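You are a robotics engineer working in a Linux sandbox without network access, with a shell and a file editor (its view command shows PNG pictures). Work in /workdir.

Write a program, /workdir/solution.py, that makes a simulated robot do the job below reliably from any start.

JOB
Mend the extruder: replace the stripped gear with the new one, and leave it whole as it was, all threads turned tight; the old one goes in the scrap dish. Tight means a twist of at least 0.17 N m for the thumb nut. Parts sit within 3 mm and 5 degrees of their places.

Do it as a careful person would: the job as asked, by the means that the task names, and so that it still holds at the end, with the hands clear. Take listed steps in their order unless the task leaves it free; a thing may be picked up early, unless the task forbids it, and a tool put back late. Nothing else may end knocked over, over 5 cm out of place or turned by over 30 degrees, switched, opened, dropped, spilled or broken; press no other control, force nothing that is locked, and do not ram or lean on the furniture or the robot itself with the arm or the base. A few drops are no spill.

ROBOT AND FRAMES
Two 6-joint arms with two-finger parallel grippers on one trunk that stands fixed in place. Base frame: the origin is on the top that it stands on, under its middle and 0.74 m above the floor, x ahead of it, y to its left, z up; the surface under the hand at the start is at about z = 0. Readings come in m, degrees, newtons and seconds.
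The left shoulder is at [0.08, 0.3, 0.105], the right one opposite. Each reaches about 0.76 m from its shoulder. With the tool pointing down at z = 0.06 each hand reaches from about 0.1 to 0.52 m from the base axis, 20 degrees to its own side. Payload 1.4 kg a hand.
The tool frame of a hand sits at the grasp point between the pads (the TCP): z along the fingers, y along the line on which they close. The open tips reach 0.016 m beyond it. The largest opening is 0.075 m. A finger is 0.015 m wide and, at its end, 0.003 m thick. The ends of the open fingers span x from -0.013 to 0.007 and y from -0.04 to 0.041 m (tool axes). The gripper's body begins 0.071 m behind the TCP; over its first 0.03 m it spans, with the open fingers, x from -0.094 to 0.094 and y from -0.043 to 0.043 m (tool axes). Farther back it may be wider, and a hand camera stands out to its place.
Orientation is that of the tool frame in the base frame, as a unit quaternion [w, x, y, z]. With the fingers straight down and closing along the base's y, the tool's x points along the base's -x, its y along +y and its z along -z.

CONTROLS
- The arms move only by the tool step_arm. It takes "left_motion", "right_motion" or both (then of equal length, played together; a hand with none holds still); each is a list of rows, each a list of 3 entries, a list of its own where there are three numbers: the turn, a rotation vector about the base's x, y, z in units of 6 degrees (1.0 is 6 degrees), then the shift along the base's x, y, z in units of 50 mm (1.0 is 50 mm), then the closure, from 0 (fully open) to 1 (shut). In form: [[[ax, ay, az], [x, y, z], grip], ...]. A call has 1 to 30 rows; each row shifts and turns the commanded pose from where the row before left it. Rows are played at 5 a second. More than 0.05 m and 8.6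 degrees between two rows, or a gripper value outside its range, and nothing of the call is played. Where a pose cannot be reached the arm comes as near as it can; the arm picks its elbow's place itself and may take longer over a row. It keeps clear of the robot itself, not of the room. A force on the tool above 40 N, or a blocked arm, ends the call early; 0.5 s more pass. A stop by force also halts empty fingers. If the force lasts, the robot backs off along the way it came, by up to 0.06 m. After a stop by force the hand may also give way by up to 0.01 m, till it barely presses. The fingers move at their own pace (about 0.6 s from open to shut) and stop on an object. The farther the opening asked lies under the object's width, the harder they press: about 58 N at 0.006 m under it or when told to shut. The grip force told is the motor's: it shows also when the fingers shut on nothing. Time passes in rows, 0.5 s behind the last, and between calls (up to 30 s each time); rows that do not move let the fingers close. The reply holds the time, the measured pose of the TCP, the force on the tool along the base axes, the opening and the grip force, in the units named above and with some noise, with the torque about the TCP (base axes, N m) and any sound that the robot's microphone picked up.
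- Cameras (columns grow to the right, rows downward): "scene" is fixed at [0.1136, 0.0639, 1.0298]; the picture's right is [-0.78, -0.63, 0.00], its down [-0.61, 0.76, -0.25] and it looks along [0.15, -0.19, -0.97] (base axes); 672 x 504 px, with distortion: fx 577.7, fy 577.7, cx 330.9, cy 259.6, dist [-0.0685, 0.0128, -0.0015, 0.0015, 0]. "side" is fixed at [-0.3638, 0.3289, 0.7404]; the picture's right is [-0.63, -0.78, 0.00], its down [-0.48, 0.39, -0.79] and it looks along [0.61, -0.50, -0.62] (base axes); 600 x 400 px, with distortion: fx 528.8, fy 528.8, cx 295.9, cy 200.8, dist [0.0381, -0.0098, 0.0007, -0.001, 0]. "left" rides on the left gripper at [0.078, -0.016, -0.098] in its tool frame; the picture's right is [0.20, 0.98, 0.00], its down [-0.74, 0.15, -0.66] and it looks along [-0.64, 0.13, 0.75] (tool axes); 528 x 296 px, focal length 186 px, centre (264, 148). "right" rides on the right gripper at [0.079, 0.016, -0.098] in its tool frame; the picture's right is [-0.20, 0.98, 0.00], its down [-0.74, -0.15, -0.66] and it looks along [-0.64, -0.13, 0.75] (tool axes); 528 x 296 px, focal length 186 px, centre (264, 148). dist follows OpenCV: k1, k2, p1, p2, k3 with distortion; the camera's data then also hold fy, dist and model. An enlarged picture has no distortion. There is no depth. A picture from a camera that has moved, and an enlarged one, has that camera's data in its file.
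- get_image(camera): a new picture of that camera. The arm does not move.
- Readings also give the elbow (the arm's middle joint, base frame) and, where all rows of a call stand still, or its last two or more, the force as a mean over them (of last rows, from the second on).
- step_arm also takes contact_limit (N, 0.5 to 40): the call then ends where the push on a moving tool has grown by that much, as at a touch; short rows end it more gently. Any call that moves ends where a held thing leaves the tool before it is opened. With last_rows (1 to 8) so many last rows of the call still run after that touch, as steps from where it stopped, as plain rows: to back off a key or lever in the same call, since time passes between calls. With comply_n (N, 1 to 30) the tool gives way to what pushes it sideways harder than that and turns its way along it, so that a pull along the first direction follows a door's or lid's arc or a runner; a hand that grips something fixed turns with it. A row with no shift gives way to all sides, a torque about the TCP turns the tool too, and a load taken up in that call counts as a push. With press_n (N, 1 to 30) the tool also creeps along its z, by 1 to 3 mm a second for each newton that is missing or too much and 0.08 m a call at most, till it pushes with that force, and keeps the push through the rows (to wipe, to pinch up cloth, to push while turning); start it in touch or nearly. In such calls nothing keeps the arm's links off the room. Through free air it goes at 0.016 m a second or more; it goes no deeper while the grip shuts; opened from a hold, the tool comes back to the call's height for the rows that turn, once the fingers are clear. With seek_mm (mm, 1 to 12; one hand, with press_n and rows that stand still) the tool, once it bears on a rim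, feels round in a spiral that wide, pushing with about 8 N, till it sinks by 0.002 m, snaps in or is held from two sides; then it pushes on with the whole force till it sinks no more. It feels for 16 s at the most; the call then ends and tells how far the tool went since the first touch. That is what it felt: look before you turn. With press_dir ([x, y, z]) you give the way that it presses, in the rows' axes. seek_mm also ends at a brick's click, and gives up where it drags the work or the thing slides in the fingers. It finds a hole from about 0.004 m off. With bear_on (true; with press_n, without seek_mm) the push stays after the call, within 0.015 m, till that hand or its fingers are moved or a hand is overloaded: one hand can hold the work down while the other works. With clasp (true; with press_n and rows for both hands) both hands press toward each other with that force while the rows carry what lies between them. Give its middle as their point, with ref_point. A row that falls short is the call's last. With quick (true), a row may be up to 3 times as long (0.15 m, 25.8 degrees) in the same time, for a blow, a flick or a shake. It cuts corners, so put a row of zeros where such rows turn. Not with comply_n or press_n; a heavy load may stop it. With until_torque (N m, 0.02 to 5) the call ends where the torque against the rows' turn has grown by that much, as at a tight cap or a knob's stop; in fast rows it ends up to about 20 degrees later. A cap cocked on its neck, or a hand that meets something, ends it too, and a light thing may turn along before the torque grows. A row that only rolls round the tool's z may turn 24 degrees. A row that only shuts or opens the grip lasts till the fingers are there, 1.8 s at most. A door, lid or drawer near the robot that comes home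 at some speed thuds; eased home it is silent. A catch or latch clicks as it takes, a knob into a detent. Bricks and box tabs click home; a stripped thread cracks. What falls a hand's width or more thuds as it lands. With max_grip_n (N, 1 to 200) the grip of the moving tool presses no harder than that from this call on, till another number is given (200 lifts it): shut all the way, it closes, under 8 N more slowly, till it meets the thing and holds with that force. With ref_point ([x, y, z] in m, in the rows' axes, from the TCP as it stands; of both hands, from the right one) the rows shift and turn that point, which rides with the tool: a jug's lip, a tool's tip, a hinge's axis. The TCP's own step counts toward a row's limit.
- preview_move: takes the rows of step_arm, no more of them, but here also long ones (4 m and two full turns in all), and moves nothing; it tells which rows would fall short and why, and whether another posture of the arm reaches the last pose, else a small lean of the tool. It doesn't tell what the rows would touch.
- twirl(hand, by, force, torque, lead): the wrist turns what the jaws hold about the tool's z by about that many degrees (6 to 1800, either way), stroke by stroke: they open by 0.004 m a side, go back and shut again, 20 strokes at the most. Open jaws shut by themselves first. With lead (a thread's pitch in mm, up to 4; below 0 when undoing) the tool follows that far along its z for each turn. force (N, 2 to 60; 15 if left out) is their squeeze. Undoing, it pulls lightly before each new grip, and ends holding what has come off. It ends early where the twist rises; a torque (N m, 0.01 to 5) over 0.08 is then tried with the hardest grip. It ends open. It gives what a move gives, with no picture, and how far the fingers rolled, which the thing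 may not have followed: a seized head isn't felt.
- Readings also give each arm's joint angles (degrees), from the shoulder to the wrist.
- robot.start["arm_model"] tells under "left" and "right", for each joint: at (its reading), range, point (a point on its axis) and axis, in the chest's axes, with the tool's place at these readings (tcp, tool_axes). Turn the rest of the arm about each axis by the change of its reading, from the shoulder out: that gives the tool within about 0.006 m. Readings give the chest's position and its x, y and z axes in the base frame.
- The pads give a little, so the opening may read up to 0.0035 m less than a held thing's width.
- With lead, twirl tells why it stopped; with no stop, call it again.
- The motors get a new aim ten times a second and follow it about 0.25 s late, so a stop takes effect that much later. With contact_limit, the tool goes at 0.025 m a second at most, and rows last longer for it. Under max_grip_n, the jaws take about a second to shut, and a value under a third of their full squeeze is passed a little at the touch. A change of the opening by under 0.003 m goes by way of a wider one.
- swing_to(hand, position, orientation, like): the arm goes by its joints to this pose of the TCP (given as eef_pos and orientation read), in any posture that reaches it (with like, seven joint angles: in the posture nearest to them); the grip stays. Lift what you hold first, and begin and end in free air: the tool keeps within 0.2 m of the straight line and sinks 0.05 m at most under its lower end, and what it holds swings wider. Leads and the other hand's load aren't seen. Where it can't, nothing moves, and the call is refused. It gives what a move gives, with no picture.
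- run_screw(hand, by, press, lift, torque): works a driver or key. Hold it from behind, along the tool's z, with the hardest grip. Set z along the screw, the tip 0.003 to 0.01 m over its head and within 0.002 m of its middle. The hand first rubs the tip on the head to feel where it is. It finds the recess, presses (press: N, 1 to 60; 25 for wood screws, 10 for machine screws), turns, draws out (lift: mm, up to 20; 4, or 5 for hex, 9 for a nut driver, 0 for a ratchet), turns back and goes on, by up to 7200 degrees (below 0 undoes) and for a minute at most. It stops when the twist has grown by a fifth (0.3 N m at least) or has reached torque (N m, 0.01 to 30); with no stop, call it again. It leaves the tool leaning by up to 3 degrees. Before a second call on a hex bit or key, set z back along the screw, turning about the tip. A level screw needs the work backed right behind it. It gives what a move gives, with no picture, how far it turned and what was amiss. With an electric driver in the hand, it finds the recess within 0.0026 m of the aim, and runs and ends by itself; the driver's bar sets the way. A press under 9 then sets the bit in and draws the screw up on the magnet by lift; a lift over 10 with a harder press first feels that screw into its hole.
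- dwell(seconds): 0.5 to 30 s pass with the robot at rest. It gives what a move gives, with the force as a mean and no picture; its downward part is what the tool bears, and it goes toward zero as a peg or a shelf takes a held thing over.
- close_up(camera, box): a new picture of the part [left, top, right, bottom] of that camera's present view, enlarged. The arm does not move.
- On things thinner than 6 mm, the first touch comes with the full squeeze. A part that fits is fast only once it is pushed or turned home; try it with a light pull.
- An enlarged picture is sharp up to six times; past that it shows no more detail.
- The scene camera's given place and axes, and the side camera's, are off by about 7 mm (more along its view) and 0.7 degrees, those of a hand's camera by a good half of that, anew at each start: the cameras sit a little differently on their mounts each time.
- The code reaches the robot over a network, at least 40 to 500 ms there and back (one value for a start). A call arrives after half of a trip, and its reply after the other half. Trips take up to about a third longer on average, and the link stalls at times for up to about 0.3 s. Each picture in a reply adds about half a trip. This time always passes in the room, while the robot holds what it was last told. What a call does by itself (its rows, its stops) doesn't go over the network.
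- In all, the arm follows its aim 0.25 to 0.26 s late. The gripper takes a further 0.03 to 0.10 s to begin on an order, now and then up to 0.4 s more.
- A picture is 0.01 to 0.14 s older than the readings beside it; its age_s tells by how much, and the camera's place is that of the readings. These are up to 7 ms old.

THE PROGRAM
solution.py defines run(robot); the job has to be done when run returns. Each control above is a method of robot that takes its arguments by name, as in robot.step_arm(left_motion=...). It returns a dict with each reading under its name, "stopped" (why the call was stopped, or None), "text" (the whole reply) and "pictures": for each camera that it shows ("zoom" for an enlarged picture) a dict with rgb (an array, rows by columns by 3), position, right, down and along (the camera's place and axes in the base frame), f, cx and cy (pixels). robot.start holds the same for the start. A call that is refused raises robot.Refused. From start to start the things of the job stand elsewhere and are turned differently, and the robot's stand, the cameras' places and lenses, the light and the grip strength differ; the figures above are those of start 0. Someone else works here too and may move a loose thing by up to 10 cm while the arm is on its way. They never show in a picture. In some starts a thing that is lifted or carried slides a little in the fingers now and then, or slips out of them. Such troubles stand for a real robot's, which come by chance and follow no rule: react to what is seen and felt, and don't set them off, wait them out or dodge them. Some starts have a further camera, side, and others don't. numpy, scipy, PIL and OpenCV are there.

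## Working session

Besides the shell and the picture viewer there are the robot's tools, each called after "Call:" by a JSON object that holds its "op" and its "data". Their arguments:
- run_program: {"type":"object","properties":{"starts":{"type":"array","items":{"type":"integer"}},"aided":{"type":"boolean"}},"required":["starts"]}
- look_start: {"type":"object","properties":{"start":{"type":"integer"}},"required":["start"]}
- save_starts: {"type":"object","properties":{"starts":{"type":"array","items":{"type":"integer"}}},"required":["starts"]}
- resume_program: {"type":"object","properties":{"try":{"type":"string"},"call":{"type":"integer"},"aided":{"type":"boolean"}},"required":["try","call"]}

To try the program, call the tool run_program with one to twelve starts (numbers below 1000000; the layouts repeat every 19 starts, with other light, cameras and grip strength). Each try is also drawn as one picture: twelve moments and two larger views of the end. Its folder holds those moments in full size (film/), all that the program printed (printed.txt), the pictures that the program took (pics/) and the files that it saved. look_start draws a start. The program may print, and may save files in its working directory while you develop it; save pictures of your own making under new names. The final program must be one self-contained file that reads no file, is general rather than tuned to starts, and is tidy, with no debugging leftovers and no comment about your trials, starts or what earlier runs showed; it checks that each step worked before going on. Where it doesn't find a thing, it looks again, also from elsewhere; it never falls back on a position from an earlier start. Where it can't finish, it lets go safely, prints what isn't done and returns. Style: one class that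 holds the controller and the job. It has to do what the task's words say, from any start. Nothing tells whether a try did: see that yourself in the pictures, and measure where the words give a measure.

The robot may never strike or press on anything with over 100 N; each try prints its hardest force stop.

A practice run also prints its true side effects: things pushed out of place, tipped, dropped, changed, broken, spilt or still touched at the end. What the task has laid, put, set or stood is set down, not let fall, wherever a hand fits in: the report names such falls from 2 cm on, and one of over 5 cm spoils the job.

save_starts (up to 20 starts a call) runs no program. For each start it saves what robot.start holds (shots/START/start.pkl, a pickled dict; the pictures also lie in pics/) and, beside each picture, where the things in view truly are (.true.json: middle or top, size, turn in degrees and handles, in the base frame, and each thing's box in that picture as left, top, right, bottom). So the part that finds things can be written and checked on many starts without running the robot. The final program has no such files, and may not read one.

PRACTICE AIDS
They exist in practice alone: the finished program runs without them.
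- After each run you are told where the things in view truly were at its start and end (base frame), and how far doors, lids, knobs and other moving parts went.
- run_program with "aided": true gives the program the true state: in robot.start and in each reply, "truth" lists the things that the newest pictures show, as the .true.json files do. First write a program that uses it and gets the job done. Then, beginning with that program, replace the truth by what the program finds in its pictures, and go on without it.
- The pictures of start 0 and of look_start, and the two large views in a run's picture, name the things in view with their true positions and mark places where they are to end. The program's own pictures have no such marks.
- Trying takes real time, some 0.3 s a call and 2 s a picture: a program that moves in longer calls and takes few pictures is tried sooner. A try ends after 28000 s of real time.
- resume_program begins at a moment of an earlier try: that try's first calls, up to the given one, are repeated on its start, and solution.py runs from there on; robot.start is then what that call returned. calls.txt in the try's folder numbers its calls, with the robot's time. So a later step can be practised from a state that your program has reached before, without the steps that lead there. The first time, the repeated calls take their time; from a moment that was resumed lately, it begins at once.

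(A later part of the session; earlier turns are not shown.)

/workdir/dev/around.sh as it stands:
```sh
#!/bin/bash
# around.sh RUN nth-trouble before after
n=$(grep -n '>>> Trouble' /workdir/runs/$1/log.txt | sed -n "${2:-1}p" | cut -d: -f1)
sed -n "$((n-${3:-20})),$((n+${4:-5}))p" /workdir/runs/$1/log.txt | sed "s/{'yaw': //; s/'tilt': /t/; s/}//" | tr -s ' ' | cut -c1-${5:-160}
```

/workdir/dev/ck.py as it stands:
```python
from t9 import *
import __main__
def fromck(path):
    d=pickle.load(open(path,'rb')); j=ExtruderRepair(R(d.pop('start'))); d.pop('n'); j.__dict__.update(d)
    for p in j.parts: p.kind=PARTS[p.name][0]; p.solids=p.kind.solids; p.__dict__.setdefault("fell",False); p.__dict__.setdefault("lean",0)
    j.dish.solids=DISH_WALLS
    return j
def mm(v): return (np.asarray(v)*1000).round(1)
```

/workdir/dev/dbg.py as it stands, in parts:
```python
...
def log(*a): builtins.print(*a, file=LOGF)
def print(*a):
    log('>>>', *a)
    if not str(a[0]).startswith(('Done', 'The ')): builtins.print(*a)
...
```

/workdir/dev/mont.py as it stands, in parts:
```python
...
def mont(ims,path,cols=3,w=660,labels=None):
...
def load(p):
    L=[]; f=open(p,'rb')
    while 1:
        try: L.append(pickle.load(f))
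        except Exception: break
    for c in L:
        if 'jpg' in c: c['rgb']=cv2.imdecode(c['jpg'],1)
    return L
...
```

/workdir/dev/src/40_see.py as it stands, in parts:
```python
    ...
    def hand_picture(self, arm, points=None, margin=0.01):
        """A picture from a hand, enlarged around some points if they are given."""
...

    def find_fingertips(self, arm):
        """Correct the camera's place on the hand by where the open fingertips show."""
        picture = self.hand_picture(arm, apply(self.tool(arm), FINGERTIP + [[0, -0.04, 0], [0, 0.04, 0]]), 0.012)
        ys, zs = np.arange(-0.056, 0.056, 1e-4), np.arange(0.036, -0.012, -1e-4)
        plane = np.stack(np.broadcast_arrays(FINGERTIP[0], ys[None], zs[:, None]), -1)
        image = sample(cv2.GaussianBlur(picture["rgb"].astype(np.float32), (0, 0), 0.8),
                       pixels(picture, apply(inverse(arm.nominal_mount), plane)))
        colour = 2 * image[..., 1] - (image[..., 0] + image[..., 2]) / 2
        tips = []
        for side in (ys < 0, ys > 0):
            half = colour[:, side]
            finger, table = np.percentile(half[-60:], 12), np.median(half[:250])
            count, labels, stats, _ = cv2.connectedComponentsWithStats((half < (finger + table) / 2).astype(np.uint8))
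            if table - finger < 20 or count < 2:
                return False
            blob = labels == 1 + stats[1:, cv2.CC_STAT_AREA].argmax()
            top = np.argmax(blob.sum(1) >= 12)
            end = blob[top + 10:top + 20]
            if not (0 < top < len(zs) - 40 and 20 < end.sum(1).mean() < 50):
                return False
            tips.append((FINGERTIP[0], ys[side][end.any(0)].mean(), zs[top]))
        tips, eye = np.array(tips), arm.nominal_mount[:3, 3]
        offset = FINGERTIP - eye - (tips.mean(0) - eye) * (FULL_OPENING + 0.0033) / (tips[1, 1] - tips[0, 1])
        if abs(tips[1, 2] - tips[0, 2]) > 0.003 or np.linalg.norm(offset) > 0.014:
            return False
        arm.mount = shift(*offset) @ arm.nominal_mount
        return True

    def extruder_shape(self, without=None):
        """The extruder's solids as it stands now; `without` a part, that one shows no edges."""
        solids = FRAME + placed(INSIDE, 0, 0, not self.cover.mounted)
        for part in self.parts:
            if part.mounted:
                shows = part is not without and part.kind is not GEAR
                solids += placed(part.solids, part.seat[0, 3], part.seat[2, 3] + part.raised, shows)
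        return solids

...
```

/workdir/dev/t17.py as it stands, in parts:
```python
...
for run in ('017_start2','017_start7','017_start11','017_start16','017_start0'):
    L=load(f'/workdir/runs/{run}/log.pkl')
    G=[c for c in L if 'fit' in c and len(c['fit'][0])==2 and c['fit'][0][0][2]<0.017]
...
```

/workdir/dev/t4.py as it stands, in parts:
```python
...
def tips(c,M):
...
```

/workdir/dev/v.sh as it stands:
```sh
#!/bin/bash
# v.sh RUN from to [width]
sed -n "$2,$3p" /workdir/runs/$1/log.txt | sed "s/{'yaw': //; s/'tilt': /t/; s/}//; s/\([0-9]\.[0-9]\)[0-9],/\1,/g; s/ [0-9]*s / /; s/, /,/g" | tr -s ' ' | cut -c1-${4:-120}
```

```bash
cd /workdir/dev; n=$(grep -n "jams before" ../runs/021_start119/log.txt | head -1 | cut -d: -f1); ./v.sh 021_start119 $((n-125)) $((n+2)) 125 | grep -v "fit\[" 
```

```text
#463 reach_round left second thumb nut [161.3 459.7 21.6]
#463 go_round left [161.3 459.7 46.6]
#464 . l20 [161.1 458.3 47.9] y101 t7.8 F [0.0,-0.4,0.59] Tz 0.03 w 0.0414 0 
#466 . l1 [158.9 459.7 41.3] y100 t7.8 F [0.2,-0.3,0.98] Tz 0.02 w 0.0414 0 
#468 . l2 [157.7 461.1 23.1] y100 t8.3 F [0.0,-0.0,1.0] Tz 0.05 w 0.0414 0 
#469 . l1 [158.5 460.3 21.4] y100 t8.2 F [0.0,0.3,0.81] Tz -0.03 w 0.0414 0 
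#470 take_hold left second thumb nut
#471 . l0 [159.3 460.4 21.5] y99 t8.3 F [-0.1,0.4,0.6] Tz -0.02 w 0.0234 58 
 TRUE thumb nut# [163. 452. 25.] 24.0,t0
#472 . l3 [159.9 461.1 39.6] y100 t8.4 F [-0.3,0.2,-1.39] Tz 0.01 w 0.0234 57 
#473 held [ 1.8 -0.1 21.1] axis [-8. -0.2] at [160.3 461.7 18.4]
#473 swing left second thumb nut
#473 swing -> (-150.5353303709693,19.464669629030716) raised 0.0
#473 lead_on left second thumb nut [238.6 -16.3 113. ]
#473 go_round left [237.4 -16.5 141.2]
 TRUE thumb nut# [235. -28. 127.] -56.0,t3
#475 . l29 [236.2 -18.1 143. ] y19 t9.7 F [-1.0,1.5,-1.0] Tz 0.0 w 0.0234 57 
#476 held [ 1.8 -0.1 21.1] axis [-8. -0.3] at [237.9 -19.6 121.7]
 TRUE thumb nut# [236. -25. 115.] -56.0,t1
#478 . l2 [238.4 -15.7 131.1] y20 t8.2 F [-1.4,2.5,-1.85] Tz -0.03 w 0.0234 57 
 TRUE thumb nut# [237. -26. 115.] -55.0,t1
#479 . l1 [238.2 -16.2 131.5] y20 t8.4 F [-1.3,2.8,-1.46] Tz -0.04 w 0.0234 57 
#479 line_up left second thumb nut [238.6 -16.3 107. ]
#480 held [ 1.9 -0. 21. ] axis [-8.1 -0.4] at [239.1 -16.3 110.1]
 TRUE thumb nut# [235. -24. 113.] -55.0,t1
#482 . l1 [236.7 -15.2 129.2] y20 t8.1 F [0.3,-0.3,0.63] Tz -0.02 w 0.0234 57 
 TRUE thumb nut# [235. -25. 113.] -56.0,t1
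#483 . l1 [236.8 -15.3 128.2] y20 t8.1 F [-0.7,1.4,-0.18] Tz -0.04 w 0.0234 58 
 TRUE thumb nut# [236. -26. 112.] -56.0,t1
#484 . l1 [237.8 -16.5 128. ] y20 t8.1 F [-1.4,2.3,-1.19] Tz -0.01 w 0.0234 57 
#485 held [ 2. -0. 21.] axis [-8.2 -0.3] at [238.6 -16.3 106.9]
#486 lower left 0.025
 TRUE thumb nut# [236. -27. 111.] -56.0,t1
#487 . l1 [238. -16.8 126.6] y20 t8.1 F [-0.1,0.4,0.42] Tz -0.01 w 0.0234 57 
 TRUE thumb nut# [236. -26. 108.] -56.0,t1
#488 . l1 [237.5 -16.3 124.1] y20 t8.0 F [-0.3,-0.5,1.2] Tz -0.02 w 0.0234 57 
 TRUE thumb nut# [235. -26. 105.] -56.0,t2
#489 . l1 [237.1 -16.5 121.5] y20 t8.0 F [0.7,-1.5,0.26] Tz 0.01 w 0.0234 57 
 TRUE thumb nut# [235. -26. 104.] -55.0,t0
#490 . l1 [237.7 -15.7 119.8] y20 t8.0 F [1.0,-1.6,5.64] Tz 0.0 w 0.0234 57 
#490 lower -> True
#490 held_height left second thumb nut
#491 . l1 [237.3 -16. 119.9] y20 t8.0 F [1.0,-1.7,4.63] Tz -0.04 w 0.0234 58 
#492 held [ 2.1 -0.2 21. ] axis [-8.6 -0.2] at [237.9 -16.1 98.5]
#493 held_height -> 0.0065 raised 0.0
#493 let_go left
#494 . l1 [236.4 -16.3 119.6] y20 t7.9 F [1.2,-1.7,6.06] Tz -0.01 w 0.0234 57 
#495 . l0 [236.5 -16.4 119.4] y20 t8.0 F [-0.1,0.0,0.91] Tz 0.01 w 0.0393 0 
#495 screw_down left second thumb nut
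#495 swing left second thumb nut
#495 swing -> (-150.5353303709693,19.464669629030716) raised 4.3
#496 . l2 [238. -16.4 116.1] y20 t8.0 F [0.3,-1.5,0.5] Tz 0.02 w 0.037 0 
#496 sight_mounted left second thumb nut
#498 sight_mounted -> True raised 6.2
 TRUE thumb nut# [235. -26. 103.] 137.0,t0
#499 . l14 [240.5 -14.9 116.2] y-148 t7.9 F [-0.6,-1.5,0.2] Tz 0.02 w 0.0238 34 
#500 . l13 [240.6 -19. 116.8] y19 t8.1 F [1.4,-2.3,1.1] Tz -0.02 w 0.0369 0 
#501 . l14 [239.8 -15. 116.3] y-147 t8.0 F [0.1,-1.4,2.9] Tz 0.04 w 0.0238 33 
#502 . l13 [238.4 -15.6 117. ] y20 t7.8 F [0.9,-2.5,1.1] Tz -0.02 w 0.0367 0 
#503 . l14 [239.6 -15. 116.1] y-148 t8.0 F [-2.3,1.9,-0.4] Tz 0.01 w 0.0239 33 
#504 . l13 [237.7 -15.9 116.6] y19 t8.1 F [1.4,-3.1,1.1] Tz 0.0 w 0.0369 0 
 TRUE thumb nut# [235. -26. 102.] -8.0,t0
#505 . l14 [240.3 -14.5 115.8] y-147 t7.9 F [0.3,-2.3,1.4] Tz 0.01 w 0.0238 34 
#506 . l13 [238.6 -15.7 116.5] y19 t8.0 F [-1.0,1.9,-1.2] Tz -0.02 w 0.0369 0 
#506 sight_mounted left second thumb nut
#508 sight_mounted -> True raised 4.7
#509 . l14 [240.2 -15. 116.4] y-147 t8.0 F [-1.6,-0.8,2.7] Tz 0.04 w 0.0238 33 
#510 . l13 [238.6 -17.1 117.1] y19 t8.0 F [1.4,-2.9,0.4] Tz -0.03 w 0.0367 0 
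#511 . l14 [239.9 -15.1 116.8] y-147 t8.1 F [0.6,-1.9,0.2] Tz 0.02 w 0.0239 33 
#512 . l13 [238. -15.8 116.2] y19 t7.9 F [-0.8,-1.2,-0.4] Tz -0.01 w 0.0369 0 
 TRUE thumb nut# [235. -26. 101.] -152.0,t0
#513 . l14 [240.1 -15.1 116.1] y-147 t8.1 F [-0.4,-0.7,0.5] Tz 0.01 w 0.0238 33 
#514 . l13 [239.4 -16.6 117. ] y19 t7.9 F [0.9,-2.0,1.0] Tz -0.03 w 0.0367 0 
#515 . l14 [239.1 -15.6 116.8] y-147 t8.4 F [0.7,-3.8,3.6] Tz 0.03 w 0.0238 34 
#516 . l13 [238.1 -16.5 115.8] y20 t8.2 F [1.5,-3.1,-0.3] Tz -0.03 w 0.0367 0 
#516 sight_mounted left second thumb nut
#518 sight_mounted -> True raised 3.2
 TRUE thumb nut# [235. -26. 100.] -130.0,t0
#519 . l14 [240.1 -14.9 115.5] y-147 t8.3 F [0.2,-2.7,0.7] Tz 0.02 w 0.0239 33 
#520 . l13 [239.2 -16.2 116.4] y20 t7.8 F [1.1,-2.8,0.3] Tz 0.0 w 0.0369 0 
#521 . l14 [239.1 -15.5 115.7] y-147 t8.4 F [-0.6,-3.2,4.3] Tz 0.05 w 0.0238 34 
#522 . l13 [238.2 -15.5 115.3] y19 t8.0 F [1.9,-1.8,0.2] Tz -0.01 w 0.0367 0 
#523 . l14 [239.7 -15.1 114.9] y-147 t8.1 F [1.5,-4.7,3.5] Tz 0.06 w 0.0238 34 
#524 . l13 [237.9 -17.1 114.9] y20 t8.1 F [0.5,-2.8,0.1] Tz -0.01 w 0.0367 0 
 TRUE thumb nut# [235. -26. 99.] 84.0,t0
#525 . l14 [239.8 -15.1 114.5] y-148 t8.3 F [-0.3,-2.7,1.3] Tz 0.06 w 0.0239 34 
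#526 . l13 [238.4 -15.9 115.1] y19 t8.0 F [2.0,-1.8,-0.5] Tz -0.06 w 0.0369 0 
#526 sight_mounted left second thumb nut
#528 sight_mounted -> True raised 1.7
#529 . l14 [238.8 -16. 114.2] y-139 t8.5 F [1.0,-1.3,-0.5] Tz -0.25 w 0.0238 34 stopped in row 14 (left hand): the torque gre
#530 . l13 [238.6 -17.5 113.5] y21 t7.4 F [0.9,-2.4,0.7] Tz -0.01 w 0.0367 0 
#530 sight_mounted left second thumb nut
#532 sight_mounted -> True raised 1.5
#532 tighten left second thumb nut 19.4647 -150.5353
#533 . l1 [237.9 -16.8 114.5] y21 t7.3 F [1.4,-2.6,0.71] Tz 0.0 w 0.0367 0 
#534 . l1 [238.6 -15.9 114.7] y21 t7.6 F [-0.7,0.8,-1.08] Tz 0.02 w 0.0367 0 
#535 . l1 [238. -15.2 115.1] y20 t7.8 F [0.8,-1.2,0.43] Tz 0.01 w 0.0367 0 
#536 . l1 [238. -15.1 115.1] y20 t7.8 F [0.5,-1.0,0.27] Tz 0.03 w 0.0367 0 
#537 . l1 [238. -16.1 115.4] y20 t7.8 F [-1.4,1.6,-1.01] Tz 0.01 w 0.0367 0 
#538 . l0 [238.5 -16.1 115.8] y20 t7.8 F [-2.1,2.9,-0.09] Tz 0.08 w 0.0238 57 
#539 . l2 [237.7 -16.4 115.8] y12 t8.0 F [-0.3,-2.0,2.41] Tz 0.37 w 0.0238 56 
#540 . l0 [237.7 -16.4 115.8] y11 t8.0 F [0.4,-2.6,4.17] Tz 0.33 w 0.0238 57 
#541 . l1 [238.8 -16.1 115.8] y11 t7.9 F [-2.2,2.9,-0.14] Tz 0.1 w 0.0238 58 
>>> Trouble: the second thumb nut jams before it is down.
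#541 back_off second thumb nut
#542 . l1 [239.5 -15.6 115.6] y12 t7.9 F [-2.1,-0.3,-0.1] Tz 0.07 w 0.0238 57 
```

```bash
cd /workdir/dev; grep -B2 "sight_mounted ->" ../runs/021_start119/log.txt | grep -v "^--" | tr -s ' ' | sed 's/ [0-9]*s / /; s/sight_mounted ->//' | paste - - - | cut -c1-190 | sed -n '1,24p'; grep "TRUE extruder cover" ../runs/021_start119/log.txt | tail -4; python3 - <<'E'
import re,glob
for f in sorted(glob.glob('/workdir/runs/02[01]*/log.txt')):
    L=open(f).read(); print(f.split('/')[-2],re.findall(r'tighten -> True raised (\S+)',L),re.findall(r'raised (\S+)\n>>> Done: put on',L), re.findall(r'held_height -> (\S+)',L)[:7])
E
```

```text
#52 fit[15] n22 sh0.82 e485 [-0.1 0.8 1. ] [ 0.2 -0.2 0.3] 0.9s	#53 fit[16] n2 sh0.97 e218 [-0.5 0.4 0.4] [ 0.3 0.8 -0. ] 0.2s	#53  True raised 0.4
#62 fit[17] n22 sh0.82 e495 [ 0.7 -0. 0.5] [ 0. -0.2 0.1] 1.0s	#63 fit[18] n2 sh0.98 e218 [-0.3 0.3 -0. ] [ 0.3 0.6 -0. ] 0.2s	#63  True raised 1.9
#72 fit[19] n22 sh0.81 e512 [0.3 0. 0.4] [ 0.1 -0.1 -0. ] 0.9s	#73 fit[20] n2 sh0.97 e218 [-0.4 0.1 -0.3] [0.4 0.7 0. ] 0.2s	#73  True raised 3.1
#86 fit[21] n22 sh0.80 e511 [0.1 0.1 0.2] [ 0. -0. 0.] 1.1s	#87 fit[22] n2 sh0.98 e218 [-0.5 0. 0.4] [ 0.3 0.7 -0. ] 0.3s	#87  True raised 4.7
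#116 fit[29] n20 sh0.82 e401 [-0.1 -0.3 1.4] [ 0.3 0.1 -0.3] 1.0s	#117 fit[30] n2 sh0.96 e219 [-0.3 0.5 0.5] [-0. -0.2 -0. ] 0.2s	#117  True raised 0.5
#126 fit[31] n20 sh0.79 e394 [-0.3 -0.2 0.7] [-0.1 -0. -0.1] 0.9s	#127 fit[32] n2 sh0.98 e219 [-0.2 0.5 -0.3] [0. 0.1 0. ] 0.3s	#127  True raised 1.7
#136 fit[33] n20 sh0.81 e389 [-0.3 -0. 0.7] [ 0.2 0.1 -0.1] 0.8s	#137 fit[34] n2 sh1.00 e219 [-0.1 0.4 0.1] [-0.1 0.2 0. ] 0.2s	#137  True raised 3.3
#153 fit[35] n20 sh0.76 e386 [0.2 0.2 0.3] [ 0.2 0. -0.1] 1.1s	#154 fit[36] n2 sh0.99 e219 [-0.3 0.3 0.7] [-0.2 0.1 0. ] 0.2s	#154  True raised 5.0
#322 fit[74] n17 sh0.82 e400 [-1.2 0.3 -0.2] [-0.1 0.2 0.1] 0.9s	#323 fit[75] n3 sh0.95 e297 [-0.1 -0.2 -0.3] [-0.1 -0.2 -3.7] 0.2s	#323  True raised -0.3
#370 fit[88] n18 sh0.87 e165 [-0.5 1.1 0.5] [0.1 0. 0.3] 0.4s	#371 fit[89] n1 sh0.99 e199 [ 0.7 0.2 -0.2] [-0.3 0.1 -0.5] 0.2s	#371  True raised 0.1
#411 fit[104] n20 sh0.93 e357 [ 0.4 -0.7 0.1] [-0. -0.1 -0.2] 0.5s	#412 fit[105] n2 sh0.97 e218 [ 0.4 -0.8 0.6] [ 0.3 -0.8 0. ] 0.2s	#412  True raised 4.9
#421 fit[106] n20 sh0.94 e365 [-0.1 0.1 -0.2] [-0.1 -0. -0. ] 0.4s	#422 fit[107] n2 sh0.98 e218 [ 0.3 -0.7 0.3] [ 0.1 -0.7 -0. ] 0.3s	#422  True raised 3.5
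#431 fit[108] n20 sh0.94 e367 [ 0.3 0. -0.2] [-0. -0.1 -0.1] 0.5s	#432 fit[109] n2 sh0.99 e218 [ 0.2 -0.9 0.1] [ 0.1 -0.8 -0. ] 0.2s	#432  True raised 2.0
#441 fit[110] n20 sh0.90 e369 [ 0.3 -0.2 0.2] [-0.1 -0.1 -0. ] 0.5s	#442 fit[111] n2 sh0.99 e218 [ 0.3 -0.7 -0.2] [ 0.4 -0.8 -0. ] 0.3s	#442  True raised 0.3
#445 fit[112] n20 sh0.90 e369 [ 0.6 -0.6 0.3] [-0. -0.1 -0.1] 0.5s	#446 fit[113] n2 sh0.99 e218 [ 0.3 -0.7 0.1] [ 0.3 -0.7 -0. ] 0.3s	#446  True raised 0.1
#461 fit[114] n20 sh0.91 e513 [-0.3 0.1 -0.1] [0.1 0.3 0.2] 0.5s	#462 fit[115] n2 sh0.98 e216 [-0.3 -0.7 -0. ] [-0.2 -0.8 -0. ] 0.3s	#462  True raised 0.0
#497 fit[128] n22 sh0.94 e756 [-0.1 0.5 0.3] [ 0. -0.1 0.1] 0.7s	#498 fit[129] n2 sh0.99 e219 [ 0.1 -0.7 1.9] [-0.1 -0.7 -0. ] 0.3s	#498  True raised 6.2
#507 fit[130] n22 sh0.94 e753 [-0.6 1.6 0.4] [0.3 0.1 0.3] 0.6s	#508 fit[131] n2 sh0.96 e219 [-0. -0.7 1.6] [-0.1 -0.5 0. ] 0.3s	#508  True raised 4.7
#517 fit[132] n22 sh0.94 e757 [-0.4 1.1 0.4] [ 0.3 0.1 -0. ] 0.7s	#518 fit[133] n2 sh0.99 e219 [ 0.1 -0.7 0. ] [-0.2 -0.7 -0. ] 0.3s	#518  True raised 3.2
#527 fit[134] n22 sh0.94 e758 [-0.4 0.5 0.4] [0.1 0. 0.1] 0.7s	#528 fit[135] n2 sh0.98 e218 [ 0.1 -0.5 -0. ] [-0.2 -0.7 0. ] 0.3s	#528  True raised 1.7
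#531 fit[136] n22 sh0.95 e756 [-0.5 0.5 -0. ] [0. 0. 0.] 0.6s	#532 fit[137] n2 sh0.99 e219 [ 0.2 -0.7 -0.2] [-0.2 -0.7 0. ] 0.2s	#532  True raised 1.5
#554 fit[141] n22 sh0.84 e405 [ 0.9 -0.1 1. ] [ 0. -0.2 -0.9] 1.2s	#555 fit[142] n2 sh0.97 e219 [-0.5 0.6 -1. ] [-0.1 -0.4 -0. ] 0.3s	#555  True raised 0.5
#564 fit[143] n22 sh0.84 e399 [ 0.5 -0.1 0.7] [-0.1 -0.2 -0.6] 1.1s	#565 fit[144] n2 sh0.97 e218 [-0.4 0.5 -0.2] [-0.2 -0.1 -0. ] 0.2s	#565  True raised 1.8
#574 fit[145] n22 sh0.82 e398 [ 0.6 -1.1 0.4] [-0.2 -0.2 -0.2] 1.0s	#575 fit[146] n2 sh1.00 e219 [-0.4 0.9 0.1] [-0. -0.2 0. ] 0.2s	#575  True raised 3.3
      TRUE extruder cover [235.  30.  89.] {'yaw': -91.0, 'tilt': 1}
      TRUE extruder cover [235.  30.  88.] {'yaw': -91.0, 'tilt': 0}
      TRUE extruder cover [235.  30.  87.] {'yaw': -91.0, 'tilt': 0}
      TRUE extruder cover [235.  29.  87.] {'yaw': -91.0, 'tilt': 0}
020_start115 ['-0.4', '-0.3'] ['-0.4', '0.5', '-0.5', '-0.5', '-0.1'] ['-0.0006', '0.0007', '0.005', '0.0065', '-0.0002']
020_start117 ['0.1', '0.6'] ['-0.2', '0.7', '-0.3', '-0.2', '-0.6'] ['0.0206', '0.0205', '-0.0005', '0.0012', '0.0051', '0.0064', '-0.0004']
020_start118 ['-0.6', '-0.5'] ['-0.0', '-0.1', '-0.7', '-0.7', '-0.4'] ['-0.0005', '0.0005', '0.0045', '0.0119', '0.0048', '0.0143', '-0.0001']
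020_start119 [] [] []
020_start120 ['-1.2', '-0.6'] ['-0.2', '0.4', '-0.7', '-0.9', '-0.7'] ['-0.0005', '0.0004', '0.0033', '0.0045', '-0.0003']
020_start121 ['0.2', '-0.6'] ['-0.2', '0.1', '0.3', '-0.4', '-0.5'] ['-0.0004', '0.0005', '0.0055', '0.0049', '-0.0003']
020_start122 ['-0.2', '0.3'] ['0.0', '1.0', '-0.1', '-0.6', '-0.1'] ['-0.0', '0.0005', '0.0049', '0.0051', '-0.0005']
020_start124 ['0.1', '-0.6'] ['0.7', '0.6', '-0.1', '-0.4', '-1.1'] ['-0.0001', '0.0006', '0.0049', '0.0107', '0.0046', '-0.0009']
021_start116 [] [] []
021_start119 ['0.1', '1.2'] ['-0.3', '0.1', '0.0', '0.8', '-0.4'] ['-0.0008', '0.0003', '0.0052', '0.0065', '0.0064', '0.0066', '0.0065']
021_start126 [] [] []
021_start127 ['-0.6', '0.8'] ['-0.3', '0.8', '-0.6', '0.1', '-0.5'] ['0.0205', '-0.0007', '0.0017', '0.001', '0.0113', '0.0048', '0.0057']
021_start128 ['-0.7', '-0.1'] ['0.0', '0.0', '-0.4', '-0.4', '-0.0'] ['-0.0003', '0.0003', '0.0038', '0.005', '-0.0001']
021_start130 ['1.0', '-0.2'] ['-0.3', '0.6', '1.0', '-0.5', '-0.5'] ['-0.0004', '0.0006', '0.006', '0.0053', '-0.0003']
021_start132 ['-0.5', '-0.1'] ['0.2', '0.7', '-0.7', '-0.6', '-0.7'] ['-0.0004', '0.0005', '0.0044', '0.0048', '-0.0004']
021_start143 ['-0.0', '0.6'] ['0.6', '0.1', '0.2', '0.8'] ['-0.0', '0.0001', '0.0049', '0.0056']
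```

```bash
cd /workdir/dev; for k in 2 3; do ./around.sh 021_start127 $k 16 6 140 | grep -v "fit\["; echo; done; grep -m1 "held thing left" ../runs/021_start127/log.txt | cut -c1-400
```

```text
#570 1123s . l1 [236.6 -44.1 135.1] y16 t0.7 F [0.12, -0.23, -0.16] Tz 0.02 w 0.0406 0 
#571 1125s . l1 [236.7 -45.3 135.5] y16 t0.5 F [-1.52, 2.03, -1.19] Tz -0.01 w 0.0406 0 
#573 1128s . l3 [237.7 -47. 112.4] y17 t0.3 F [1.7, -2.26, 0.05] Tz -0.03 w 0.0406 0 
#574 1129s . l1 [238.3 -46.5 112.7] y17 t0.3 F [0.81, -0.66, -0.49] Tz -0.02 w 0.0406 0 
#575 1130s . l1 [238. -47.6 113.8] y17 t0.1 F [0.25, -0.04, -1.09] Tz -0.05 w 0.0406 0 
#576 1132s . l1 [238.2 -47. 115.1] y17 t0.2 F [1.51, -2.39, 0.9] Tz 0.01 w 0.0406 0 
#577 1133s . l1 [236.8 -45.3 114.6] y17 t0.2 F [1.72, -2.22, 0.93] Tz -0.02 w 0.0406 0 
#578 1135s . l1 [237.4 -46.4 115.1] y17 t0.1 F [-0.7, 0.94, -1.13] Tz -0.08 w 0.0406 0 
#580 1140s . l13 [236.1 -44.1 115.1] y-152 t1.0 F [0.3, -2.6, 0.9] Tz 0.02 w 0.0366 0 
#580 1140s sight_mounted left second thumb nut
#582 1140s sight_mounted -> True raised -0.1
#583 1145s . l14 [247.5 -56.5 114. ] y-44 t3.6 F [-1.9, 2.8, -0.8] Tz 0.05 w 0.0227 4 stopped in row 12 (left hand): the held thing left the
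>>> Trouble: the left hand was stopped in row 12 (left hand): the held thing left the tool; the commanded pose is now the measured one.
#583 1145s back_off second thumb nut
#584 1147s . l1 [247.4 -56.1 114. ] y-46 t3.5 F [0.17, -0.23, 0.66] Tz -0.02 w 0.0198 0 
#585 1148s . l0 [247.4 -56.1 114. ] y-46 t3.5 F [-0.02, 0.27, 0.55] Tz 0.03 w 0.0198 0 
#586 1150s . l3 [248.5 -56.6 139.3] y-48 t3.4 F [-1.38, 2.83, -1.34] Tz 0.05 w 0.0198 0 
#586 1150s put_on second thumb nut
#586 1150s unscrew left second thumb nut

#589 1156s . l1 [236.3 -44.5 136.4] y16 t0.2 F [-1.46, 2.21, -1.05] Tz -0.01 w 0.041 0 
#590 1158s . l1 [237.5 -46.1 134.6] y16 t0.1 F [-0.69, 0.79, -0.18] Tz -0.02 w 0.041 0 
#591 1159s . l1 [237.2 -45.9 132.1] y16 t0.3 F [-0.16, -0.21, 0.35] Tz -0.01 w 0.041 0 
#593 1163s . l2 [238.2 -46. 110.5] y17 t0.2 F [1.27, -2.39, 0.52] Tz 0.01 w 0.041 0 
#594 1164s . l1 [238.3 -46.1 110.8] y17 t0.1 F [0.69, -1.55, -0.44] Tz 0.0 w 0.041 0 
#595 1166s . l1 [238.9 -48.5 114.1] y17 t0.4 F [-0.88, 1.34, -0.98] Tz -0.04 w 0.041 0 
#596 1167s . l1 [237.5 -46.9 112.6] y17 t0.0 F [1.58, -2.09, 0.79] Tz -0.05 w 0.041 0 
#598 1172s . l13 [236.6 -43.1 114.3] y-151 t1.1 F [0.4, -2.6, 0.5] Tz -0.01 w 0.037 0 
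#598 1172s sight_mounted left second thumb nut
#600 1172s sight_mounted -> True raised -0.2
#601 1178s . l14 [244.3 -58.7 114. ] y-61 t3.3 F [-0.8, 0.5, -0.8] Tz 0.0 w 0.0229 0 stopped in row 10 (left hand): the held thing left the 
>>> Trouble: the left hand was stopped in row 10 (left hand): the held thing left the tool; the commanded pose is now the measured one.
#601 1178s back_off second thumb nut
#602 1179s . l1 [245. -57.9 113.9] y-65 t3.2 F [0.68, -2.25, 1.11] Tz 0.04 w 0.0198 0 
#603 1180s . l0 [245. -57.9 113.8] y-65 t3.2 F [0.56, -2.5, 0.58] Tz 0.02 w 0.0198 1 
#604 1182s . l3 [246.3 -56.7 140.4] y-69 t3.3 F [-1.29, 2.78, -1.25] Tz 0.02 w 0.0198 0 
#604 1182s put_on second thumb nut
#604 1182s unscrew left second thumb nut

#583 1145s     . l14 [247.5 -56.5 114. ] y-44 t3.6 F [-1.9, 2.8, -0.8] Tz 0.05 w 0.0227 4 stopped in row 12 (left hand): the held thing left the tool; the commanded pose is now the measured one {'stopped in row 12 (left hand)': 'the held thing left the tool; the commanded pose is now the measured one'}
```

```bash
cd /workdir/dev; grep -E "locate|fit|tips" ../runs/021_start116/log.txt | head -24 | tr -s ' ' | cut -c1-110 | paste - - ; python3 - <<'E'
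from mont import *
A=load('/workdir/runs/021_start126/log.pkl'); B=load('/workdir/runs/021_start116/log.pkl')
T=[c for c in A if 'tips' in c['tag']][:4]
ims=[c['rgb'][:,:,::-1] for c in T+B[:2]]
mont(ims,'/tmp/m1.png',3,600,[c['tag'] for c in T+B[:2]])
E
```

```text
#3 5s locate[0] 0.64 (array([399.7, 92.4]), -19)	#3 5s locate[0] 0.64 (array([398.8, 92.4]), -20)
#3 5s locate[0] 0.64 (array([399.7, 91.6]), -19)	#3 5s locate[0] 0.64 (array([398.4, 92.2]), -19)
#3 5s locate[0] 0.64 (array([399.2, 91.6]), -19)	#3 5s locate[0] 0.57 (array([540.2, 552.4]), -6)
#4 5s fit[1] n24 sh0.27 e956 [-0.1 5.6 5.9] [-0.5 0. 1.5] 1.6s	#7 12s locate[2] 0.64 (array([385.2, 87.3]), -17)
#7 12s locate[2] 0.63 (array([393.3, 84.8]), -17)	#7 12s locate[2] 0.64 (array([398.8, 91. ]), -19)
#7 12s locate[2] 0.64 (array([397.7, 92.1]), -19)	#7 12s locate[2] 0.64 (array([385.7, 87.9]), -17)
#7 12s locate[2] 0.56 (array([540.3, 552.9]), 173)	#8 12s fit[3] n24 sh0.27 e958 [ 0.1 -5. 6.5] [0.5 0. 2.3] 1.7s
#11 20s locate[4] 0.64 (array([396.1, 86. ]), -17)	#11 20s locate[4] 0.64 (array([395.3, 86. ]), -17)
#11 20s locate[4] 0.64 (array([399.4, 85.3]), -17)	#11 20s locate[4] 0.64 (array([397.3, 85.6]), -17)
#11 20s locate[4] 0.64 (array([395.9, 85.8]), -17)	#11 20s locate[4] 0.57 (array([540.4, 552.8]), 176)
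#12 20s fit[5] n24 sh0.27 e959 [-0.1 -4.9 6.4] [ 0.5 -0. 0.7] 1.8s	#21 38s locate[6] 0.60 (array([ 494.8, -459.1]), -159)
#21 38s locate[6] 0.64 (array([399.5, 91.2]), -19)	#21 38s locate[6] 0.64 (array([399.7, 92.2]), -20)
```

View /tmp/m1.png

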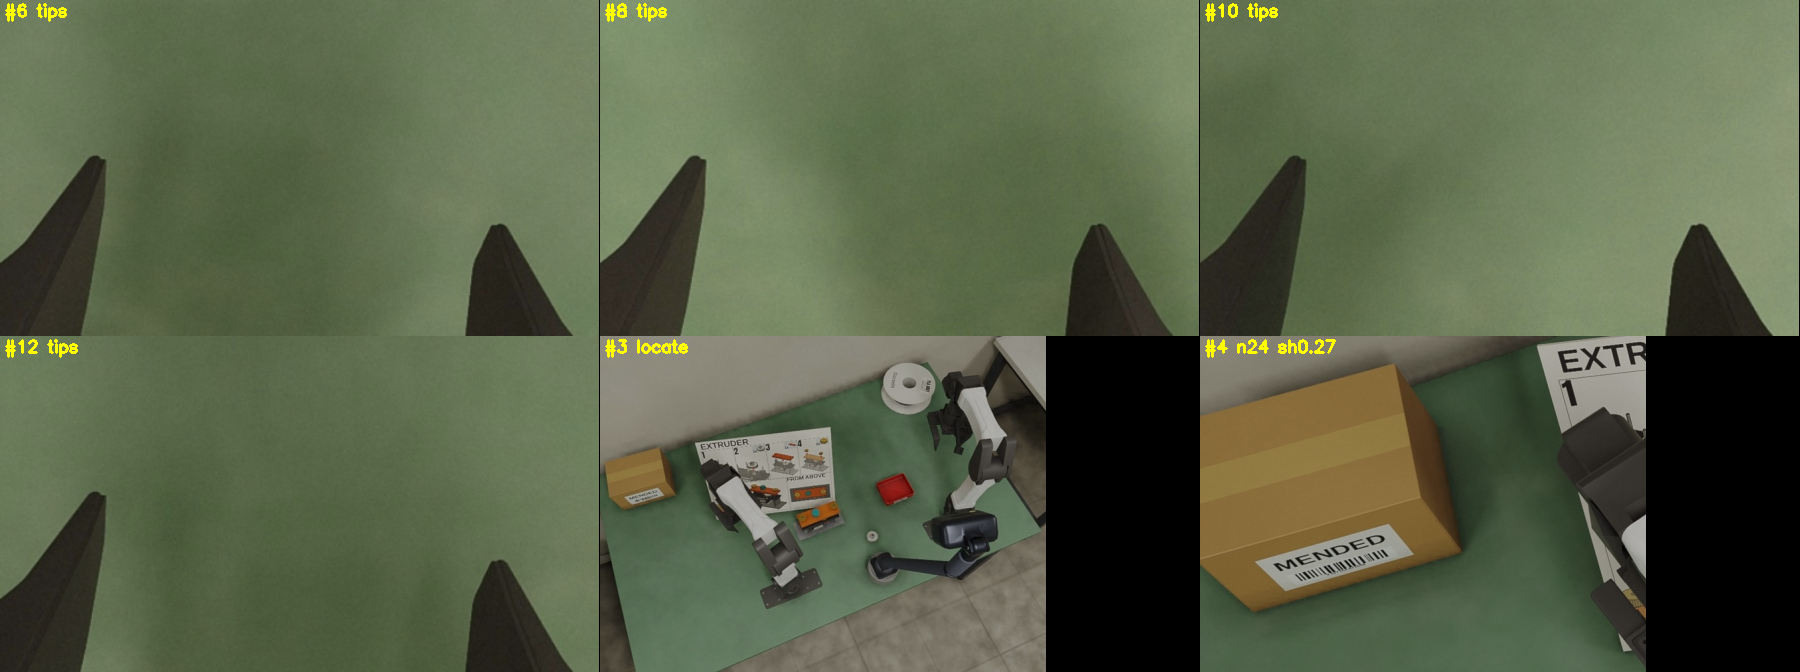

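```bash
cd /workdir/dev; grep -h "tips\[" ../runs/0[12]*/log.txt | grep True | sed 's/.*\] \(left\|right\) True/\1/' | tr -s ' ' | sort | uniq | paste - - - - | cut -c1-150; ls ../shots | tr '\n' ' '; cat off.py; cat > /tmp/a.py <<'E'
import sys,glob; sys.path.insert(0,'/workdir/dev')
import os; os.chdir('/workdir/dev')
from ck import *; from mont import load
import inspect,t9
s=open('src/40_see.py').read(); a=s.index('    def find_fingertips'); b=s.index('    def extruder_shape')
body=s[a:b].replace("            if not (0 < top","            print('top',top,end.sum(1).mean(),finger,table)\n            if not (0 < top").replace("        if abs(tips[1, 2]","        print(mm(tips).tolist(),mm(offset))\n        if abs(tips[1, 2]")
exec('class K(ExtruderRepair):\n'+body+'\n    def hand_picture(s,*a): return s.p')
for run in ('021_start126','021_start128'):
  j=fromck(f'/workdir/runs/{run}/ck_0.pkl'); j.__class__=K
  for c in [c for c in load(f'/workdir/runs/{run}/log.pkl') if 'tips' in c['tag']][:1]:
    j.p=c; print(j.find_fingertips(j.arms[0]), mm(j.arms[0].nominal_mount[:3,3]), c['f'])
E
python3 /tmp/a.py
```

```text
left [ 0.6 -0.1 -5.2]	left [ 1. 0.6 -4.7]	left [ 1.9 -6.2 -7.6]	left [ 2.1 -3.5 -1.1]
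left [ 2.2 -0.5 2.6]	left [ 2.9 -5.5 -4.8]	left [ 3.3 -0.7 -2.7]	left [ 3.3 1.1 -4. ]
left [ 4.2 -1.1 -2.1]	left [ 4.2 -2.9 -3.5]	left [ 4.3 -1.2 -2.2]	left [ 7.3 1. -2. ]
left [ 7.8 -2.1 -4.8]	left [-0.2 1.1 2. ]	left [-0.4 -4.4 -1.5]	left [-1.3 -0.7 -0.1]
left [-1.8 4.2 0.2]	left [-1.9 1.1 4.6]	left [-1.9 4.2 0.2]	left [-2.3 -2.7 -2.1]
left [-2.5 -0.5 0.3]	left [-2.8 0.1 0.8]	left [-3.1 -0.3 -0.6]	left [-3.3 5.9 -0.8]
left [1.7 0.5 0.7]	left [2.9 1.4 0.7]	right [ 0. -4.9 3.9]	right [ 0.4 -2.6 7.1]
right [ 2.3 0.1 -0.1]	right [ 2.6 2.3 -5.9]	right [ 2.9 -2.3 -3.7]	right [ 5.2 -1.2 -2.8]
right [-0.1 0.7 -1.5]	right [2.6 0.7 0.7]	right [2.9 1.3 0.5]	
0 1 10 11 12 13 14 15 16 17 18 2 3 4 5 6 7 8 9 import pickle,json,glob,sys,time
exec(open('/workdir/dev/src/10_head.py').read())
np.set_printoptions(suppress=True,linewidth=200)
def start(s):
    d=pickle.load(open(f'/workdir/shots/{s}/start.pkl','rb'))
    T={}
    for t in json.load(open(f'/workdir/shots/{s}/pics/000_scene.true.json'))['things']: T.setdefault(t['name'],t)
    return d,T
def undist(p):
    if 'dist' not in p: return p
    K=np.array([[p['f'],0,p['cx']-.5],[0,p.get('fy',p['f']),p['cy']-.5],[0,0,1]])
    q=dict(p); q['rgb']=cv2.undistort(p['rgb'],K,np.array(p['dist'])); q.pop('dist'); return q
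top 272 29.8 58.13514 127.92259
top 268 34.8 38.663944 149.32626
[[5.8, -34.7, 8.8], [5.8, 32.7, 9.2]] [ 11.3  -1.5 -10.2]
False [ 75.8 -16.2 -94.1] 665.1
top 162 33.8 72.00105 188.91998
top 176 38.9 71.21775 209.7992
[[5.8, -40.1, 19.8], [5.8, 41.3, 18.4]] [-2.8  0.1  0.8]
True [ 79.  -16.2 -97.2] 690.0
```

Call:
{"op": "save_starts", "data": {"starts": [200,201,202,203,204,205,206,207,208,209,210,211,212,213,214,215,216,217,218,219]}}

```text
shots/200: start.pkl, pics/000_scene.true.json, pics/000_right.true.json, pics/000_left.true.json, pics/000_side.true.json
shots/201: start.pkl, pics/000_scene.true.json, pics/000_right.true.json, pics/000_left.true.json, pics/000_side.true.json
shots/202: start.pkl, pics/000_scene.true.json, pics/000_right.true.json, pics/000_left.true.json, pics/000_side.true.json
shots/203: start.pkl, pics/000_scene.true.json, pics/000_right.true.json, pics/000_left.true.json, pics/000_side.true.json
shots/204: start.pkl, pics/000_scene.true.json, pics/000_right.true.json, pics/000_left.true.json, pics/000_side.true.json
shots/205: start.pkl, pics/000_scene.true.json, pics/000_right.true.json, pics/000_left.true.json, pics/000_side.true.json
shots/206: start.pkl, pics/000_scene.true.json, pics/000_right.true.json, pics/000_left.true.json, pics/000_side.true.json
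shots/207: start.pkl, pics/000_scene.true.json, pics/000_right.true.json, pics/000_left.true.json, pics/000_side.true.json
shots/208: start.pkl, pics/000_scene.true.json, pics/000_right.true.json, pics/000_left.true.json, pics/000_side.true.json
shots/209: start.pkl, pics/000_scene.true.json, pics/000_right.true.json, pics/000_left.true.json, pics/000_side.true.json
shots/210: start.pkl, pics/000_scene.true.json, pics/000_right.true.json, pics/000_left.true.json, pics/000_side.true.json
shots/211: start.pkl, pics/000_scene.true.json, pics/000_right.true.json, pics/000_left.true.json, pics/000_side.true.json
shots/212: start.pkl, pics/000_scene.true.json, pics/000_right.true.json, pics/000_left.true.json, pics/000_side.true.json
shots/213: start.pkl, pics/000_scene.true.json, pics/000_right.true.json, pics/000_left.true.json, pics/000_side.true.json
shots/214: start.pkl, pics/000_scene.true.json, pics/000_right.true.json, pics/000_left.true.json, pics/000_side.true.json
shots/215: start.pkl, pics/000_scene.true.json, pics/000_right.true.json, pics/000_left.true.json, pics/000_side.true.json
shots/216: start.pkl, pics/000_scene.true.json, pics/000_right.true.json, pics/000_left.true.json, pics/000_side.true.json
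shots/217: start.pkl, pics/000_scene.true.json, pics/000_right.true.json, pics/000_left.true.json, pics/000_side.true.json
shots/218: start.pkl, pics/000_scene.true.json, pics/000_right.true.json, pics/000_left.true.json, pics/000_side.true.json
shots/219: start.pkl, pics/000_scene.true.json, pics/000_right.true.json, pics/000_left.true.json, pics/000_side.true.json
```

Call:
{"op": "save_starts", "data": {"starts": [220,221,222,223,224,225,226,227,228,229,230,231,232,233,234,235,236,237,116,126]}}

```text
shots/220: start.pkl, pics/000_scene.true.json, pics/000_right.true.json, pics/000_left.true.json, pics/000_side.true.json
shots/221: start.pkl, pics/000_scene.true.json, pics/000_right.true.json, pics/000_left.true.json, pics/000_side.true.json
shots/222: start.pkl, pics/000_scene.true.json, pics/000_right.true.json, pics/000_left.true.json, pics/000_side.true.json
shots/223: start.pkl, pics/000_scene.true.json, pics/000_right.true.json, pics/000_left.true.json, pics/000_side.true.json
shots/224: start.pkl, pics/000_scene.true.json, pics/000_right.true.json, pics/000_left.true.json, pics/000_side.true.json
shots/225: start.pkl, pics/000_scene.true.json, pics/000_right.true.json, pics/000_left.true.json, pics/000_side.true.json
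shots/226: start.pkl, pics/000_scene.true.json, pics/000_right.true.json, pics/000_left.true.json, pics/000_side.true.json
shots/227: start.pkl, pics/000_scene.true.json, pics/000_right.true.json, pics/000_left.true.json, pics/000_side.true.json
shots/228: start.pkl, pics/000_scene.true.json, pics/000_right.true.json, pics/000_left.true.json, pics/000_side.true.json
shots/229: start.pkl, pics/000_scene.true.json, pics/000_right.true.json, pics/000_left.true.json, pics/000_side.true.json
shots/230: start.pkl, pics/000_scene.true.json, pics/000_right.true.json, pics/000_left.true.json, pics/000_side.true.json
shots/231: start.pkl, pics/000_scene.true.json, pics/000_right.true.json, pics/000_left.true.json, pics/000_side.true.json
shots/232: start.pkl, pics/000_scene.true.json, pics/000_right.true.json, pics/000_left.true.json, pics/000_side.true.json
shots/233: start.pkl, pics/000_scene.true.json, pics/000_right.true.json, pics/000_left.true.json, pics/000_side.true.json
shots/234: start.pkl, pics/000_scene.true.json, pics/000_right.true.json, pics/000_left.true.json, pics/000_side.true.json
shots/235: start.pkl, pics/000_scene.true.json, pics/000_right.true.json, pics/000_left.true.json, pics/000_side.true.json
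shots/236: start.pkl, pics/000_scene.true.json, pics/000_right.true.json, pics/000_left.true.json, pics/000_side.true.json
shots/237: start.pkl, pics/000_scene.true.json, pics/000_right.true.json, pics/000_left.true.json, pics/000_side.true.json
shots/116: start.pkl, pics/000_scene.true.json, pics/000_right.true.json, pics/000_left.true.json, pics/000_side.true.json
shots/126: start.pkl, pics/000_scene.true.json, pics/000_right.true.json, pics/000_left.true.json, pics/000_side.true.json
```

Call:
{"op": "save_starts", "data": {"starts": [240,241,242,243,244,245,246,247,248,249,250,251,252,253,254,255,256,257,258,259]}}

```text
shots/240: start.pkl, pics/000_scene.true.json, pics/000_right.true.json, pics/000_left.true.json, pics/000_side.true.json
shots/241: start.pkl, pics/000_scene.true.json, pics/000_right.true.json, pics/000_left.true.json, pics/000_side.true.json
shots/242: start.pkl, pics/000_scene.true.json, pics/000_right.true.json, pics/000_left.true.json, pics/000_side.true.json
shots/243: start.pkl, pics/000_scene.true.json, pics/000_right.true.json, pics/000_left.true.json, pics/000_side.true.json
shots/244: start.pkl, pics/000_scene.true.json, pics/000_right.true.json, pics/000_left.true.json, pics/000_side.true.json
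shots/245: start.pkl, pics/000_scene.true.json, pics/000_right.true.json, pics/000_left.true.json, pics/000_side.true.json
shots/246: start.pkl, pics/000_scene.true.json, pics/000_right.true.json, pics/000_left.true.json, pics/000_side.true.json
shots/247: start.pkl, pics/000_scene.true.json, pics/000_right.true.json, pics/000_left.true.json, pics/000_side.true.json
shots/248: start.pkl, pics/000_scene.true.json, pics/000_right.true.json, pics/000_left.true.json, pics/000_side.true.json
shots/249: start.pkl, pics/000_scene.true.json, pics/000_right.true.json, pics/000_left.true.json, pics/000_side.true.json
shots/250: start.pkl, pics/000_scene.true.json, pics/000_right.true.json, pics/000_left.true.json, pics/000_side.true.json
shots/251: start.pkl, pics/000_scene.true.json, pics/000_right.true.json, pics/000_left.true.json, pics/000_side.true.json
shots/252: start.pkl, pics/000_scene.true.json, pics/000_right.true.json, pics/000_left.true.json, pics/000_side.true.json
shots/253: start.pkl, pics/000_scene.true.json, pics/000_right.true.json, pics/000_left.true.json, pics/000_side.true.json
shots/254: start.pkl, pics/000_scene.true.json, pics/000_right.true.json, pics/000_left.true.json, pics/000_side.true.json
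shots/255: start.pkl, pics/000_scene.true.json, pics/000_right.true.json, pics/000_left.true.json, pics/000_side.true.json
shots/256: start.pkl, pics/000_scene.true.json, pics/000_right.true.json, pics/000_left.true.json, pics/000_side.true.json
shots/257: start.pkl, pics/000_scene.true.json, pics/000_right.true.json, pics/000_left.true.json, pics/000_side.true.json
shots/258: start.pkl, pics/000_scene.true.json, pics/000_right.true.json, pics/000_left.true.json, pics/000_side.true.json
shots/259: start.pkl, pics/000_scene.true.json, pics/000_right.true.json, pics/000_left.true.json, pics/000_side.true.json
```

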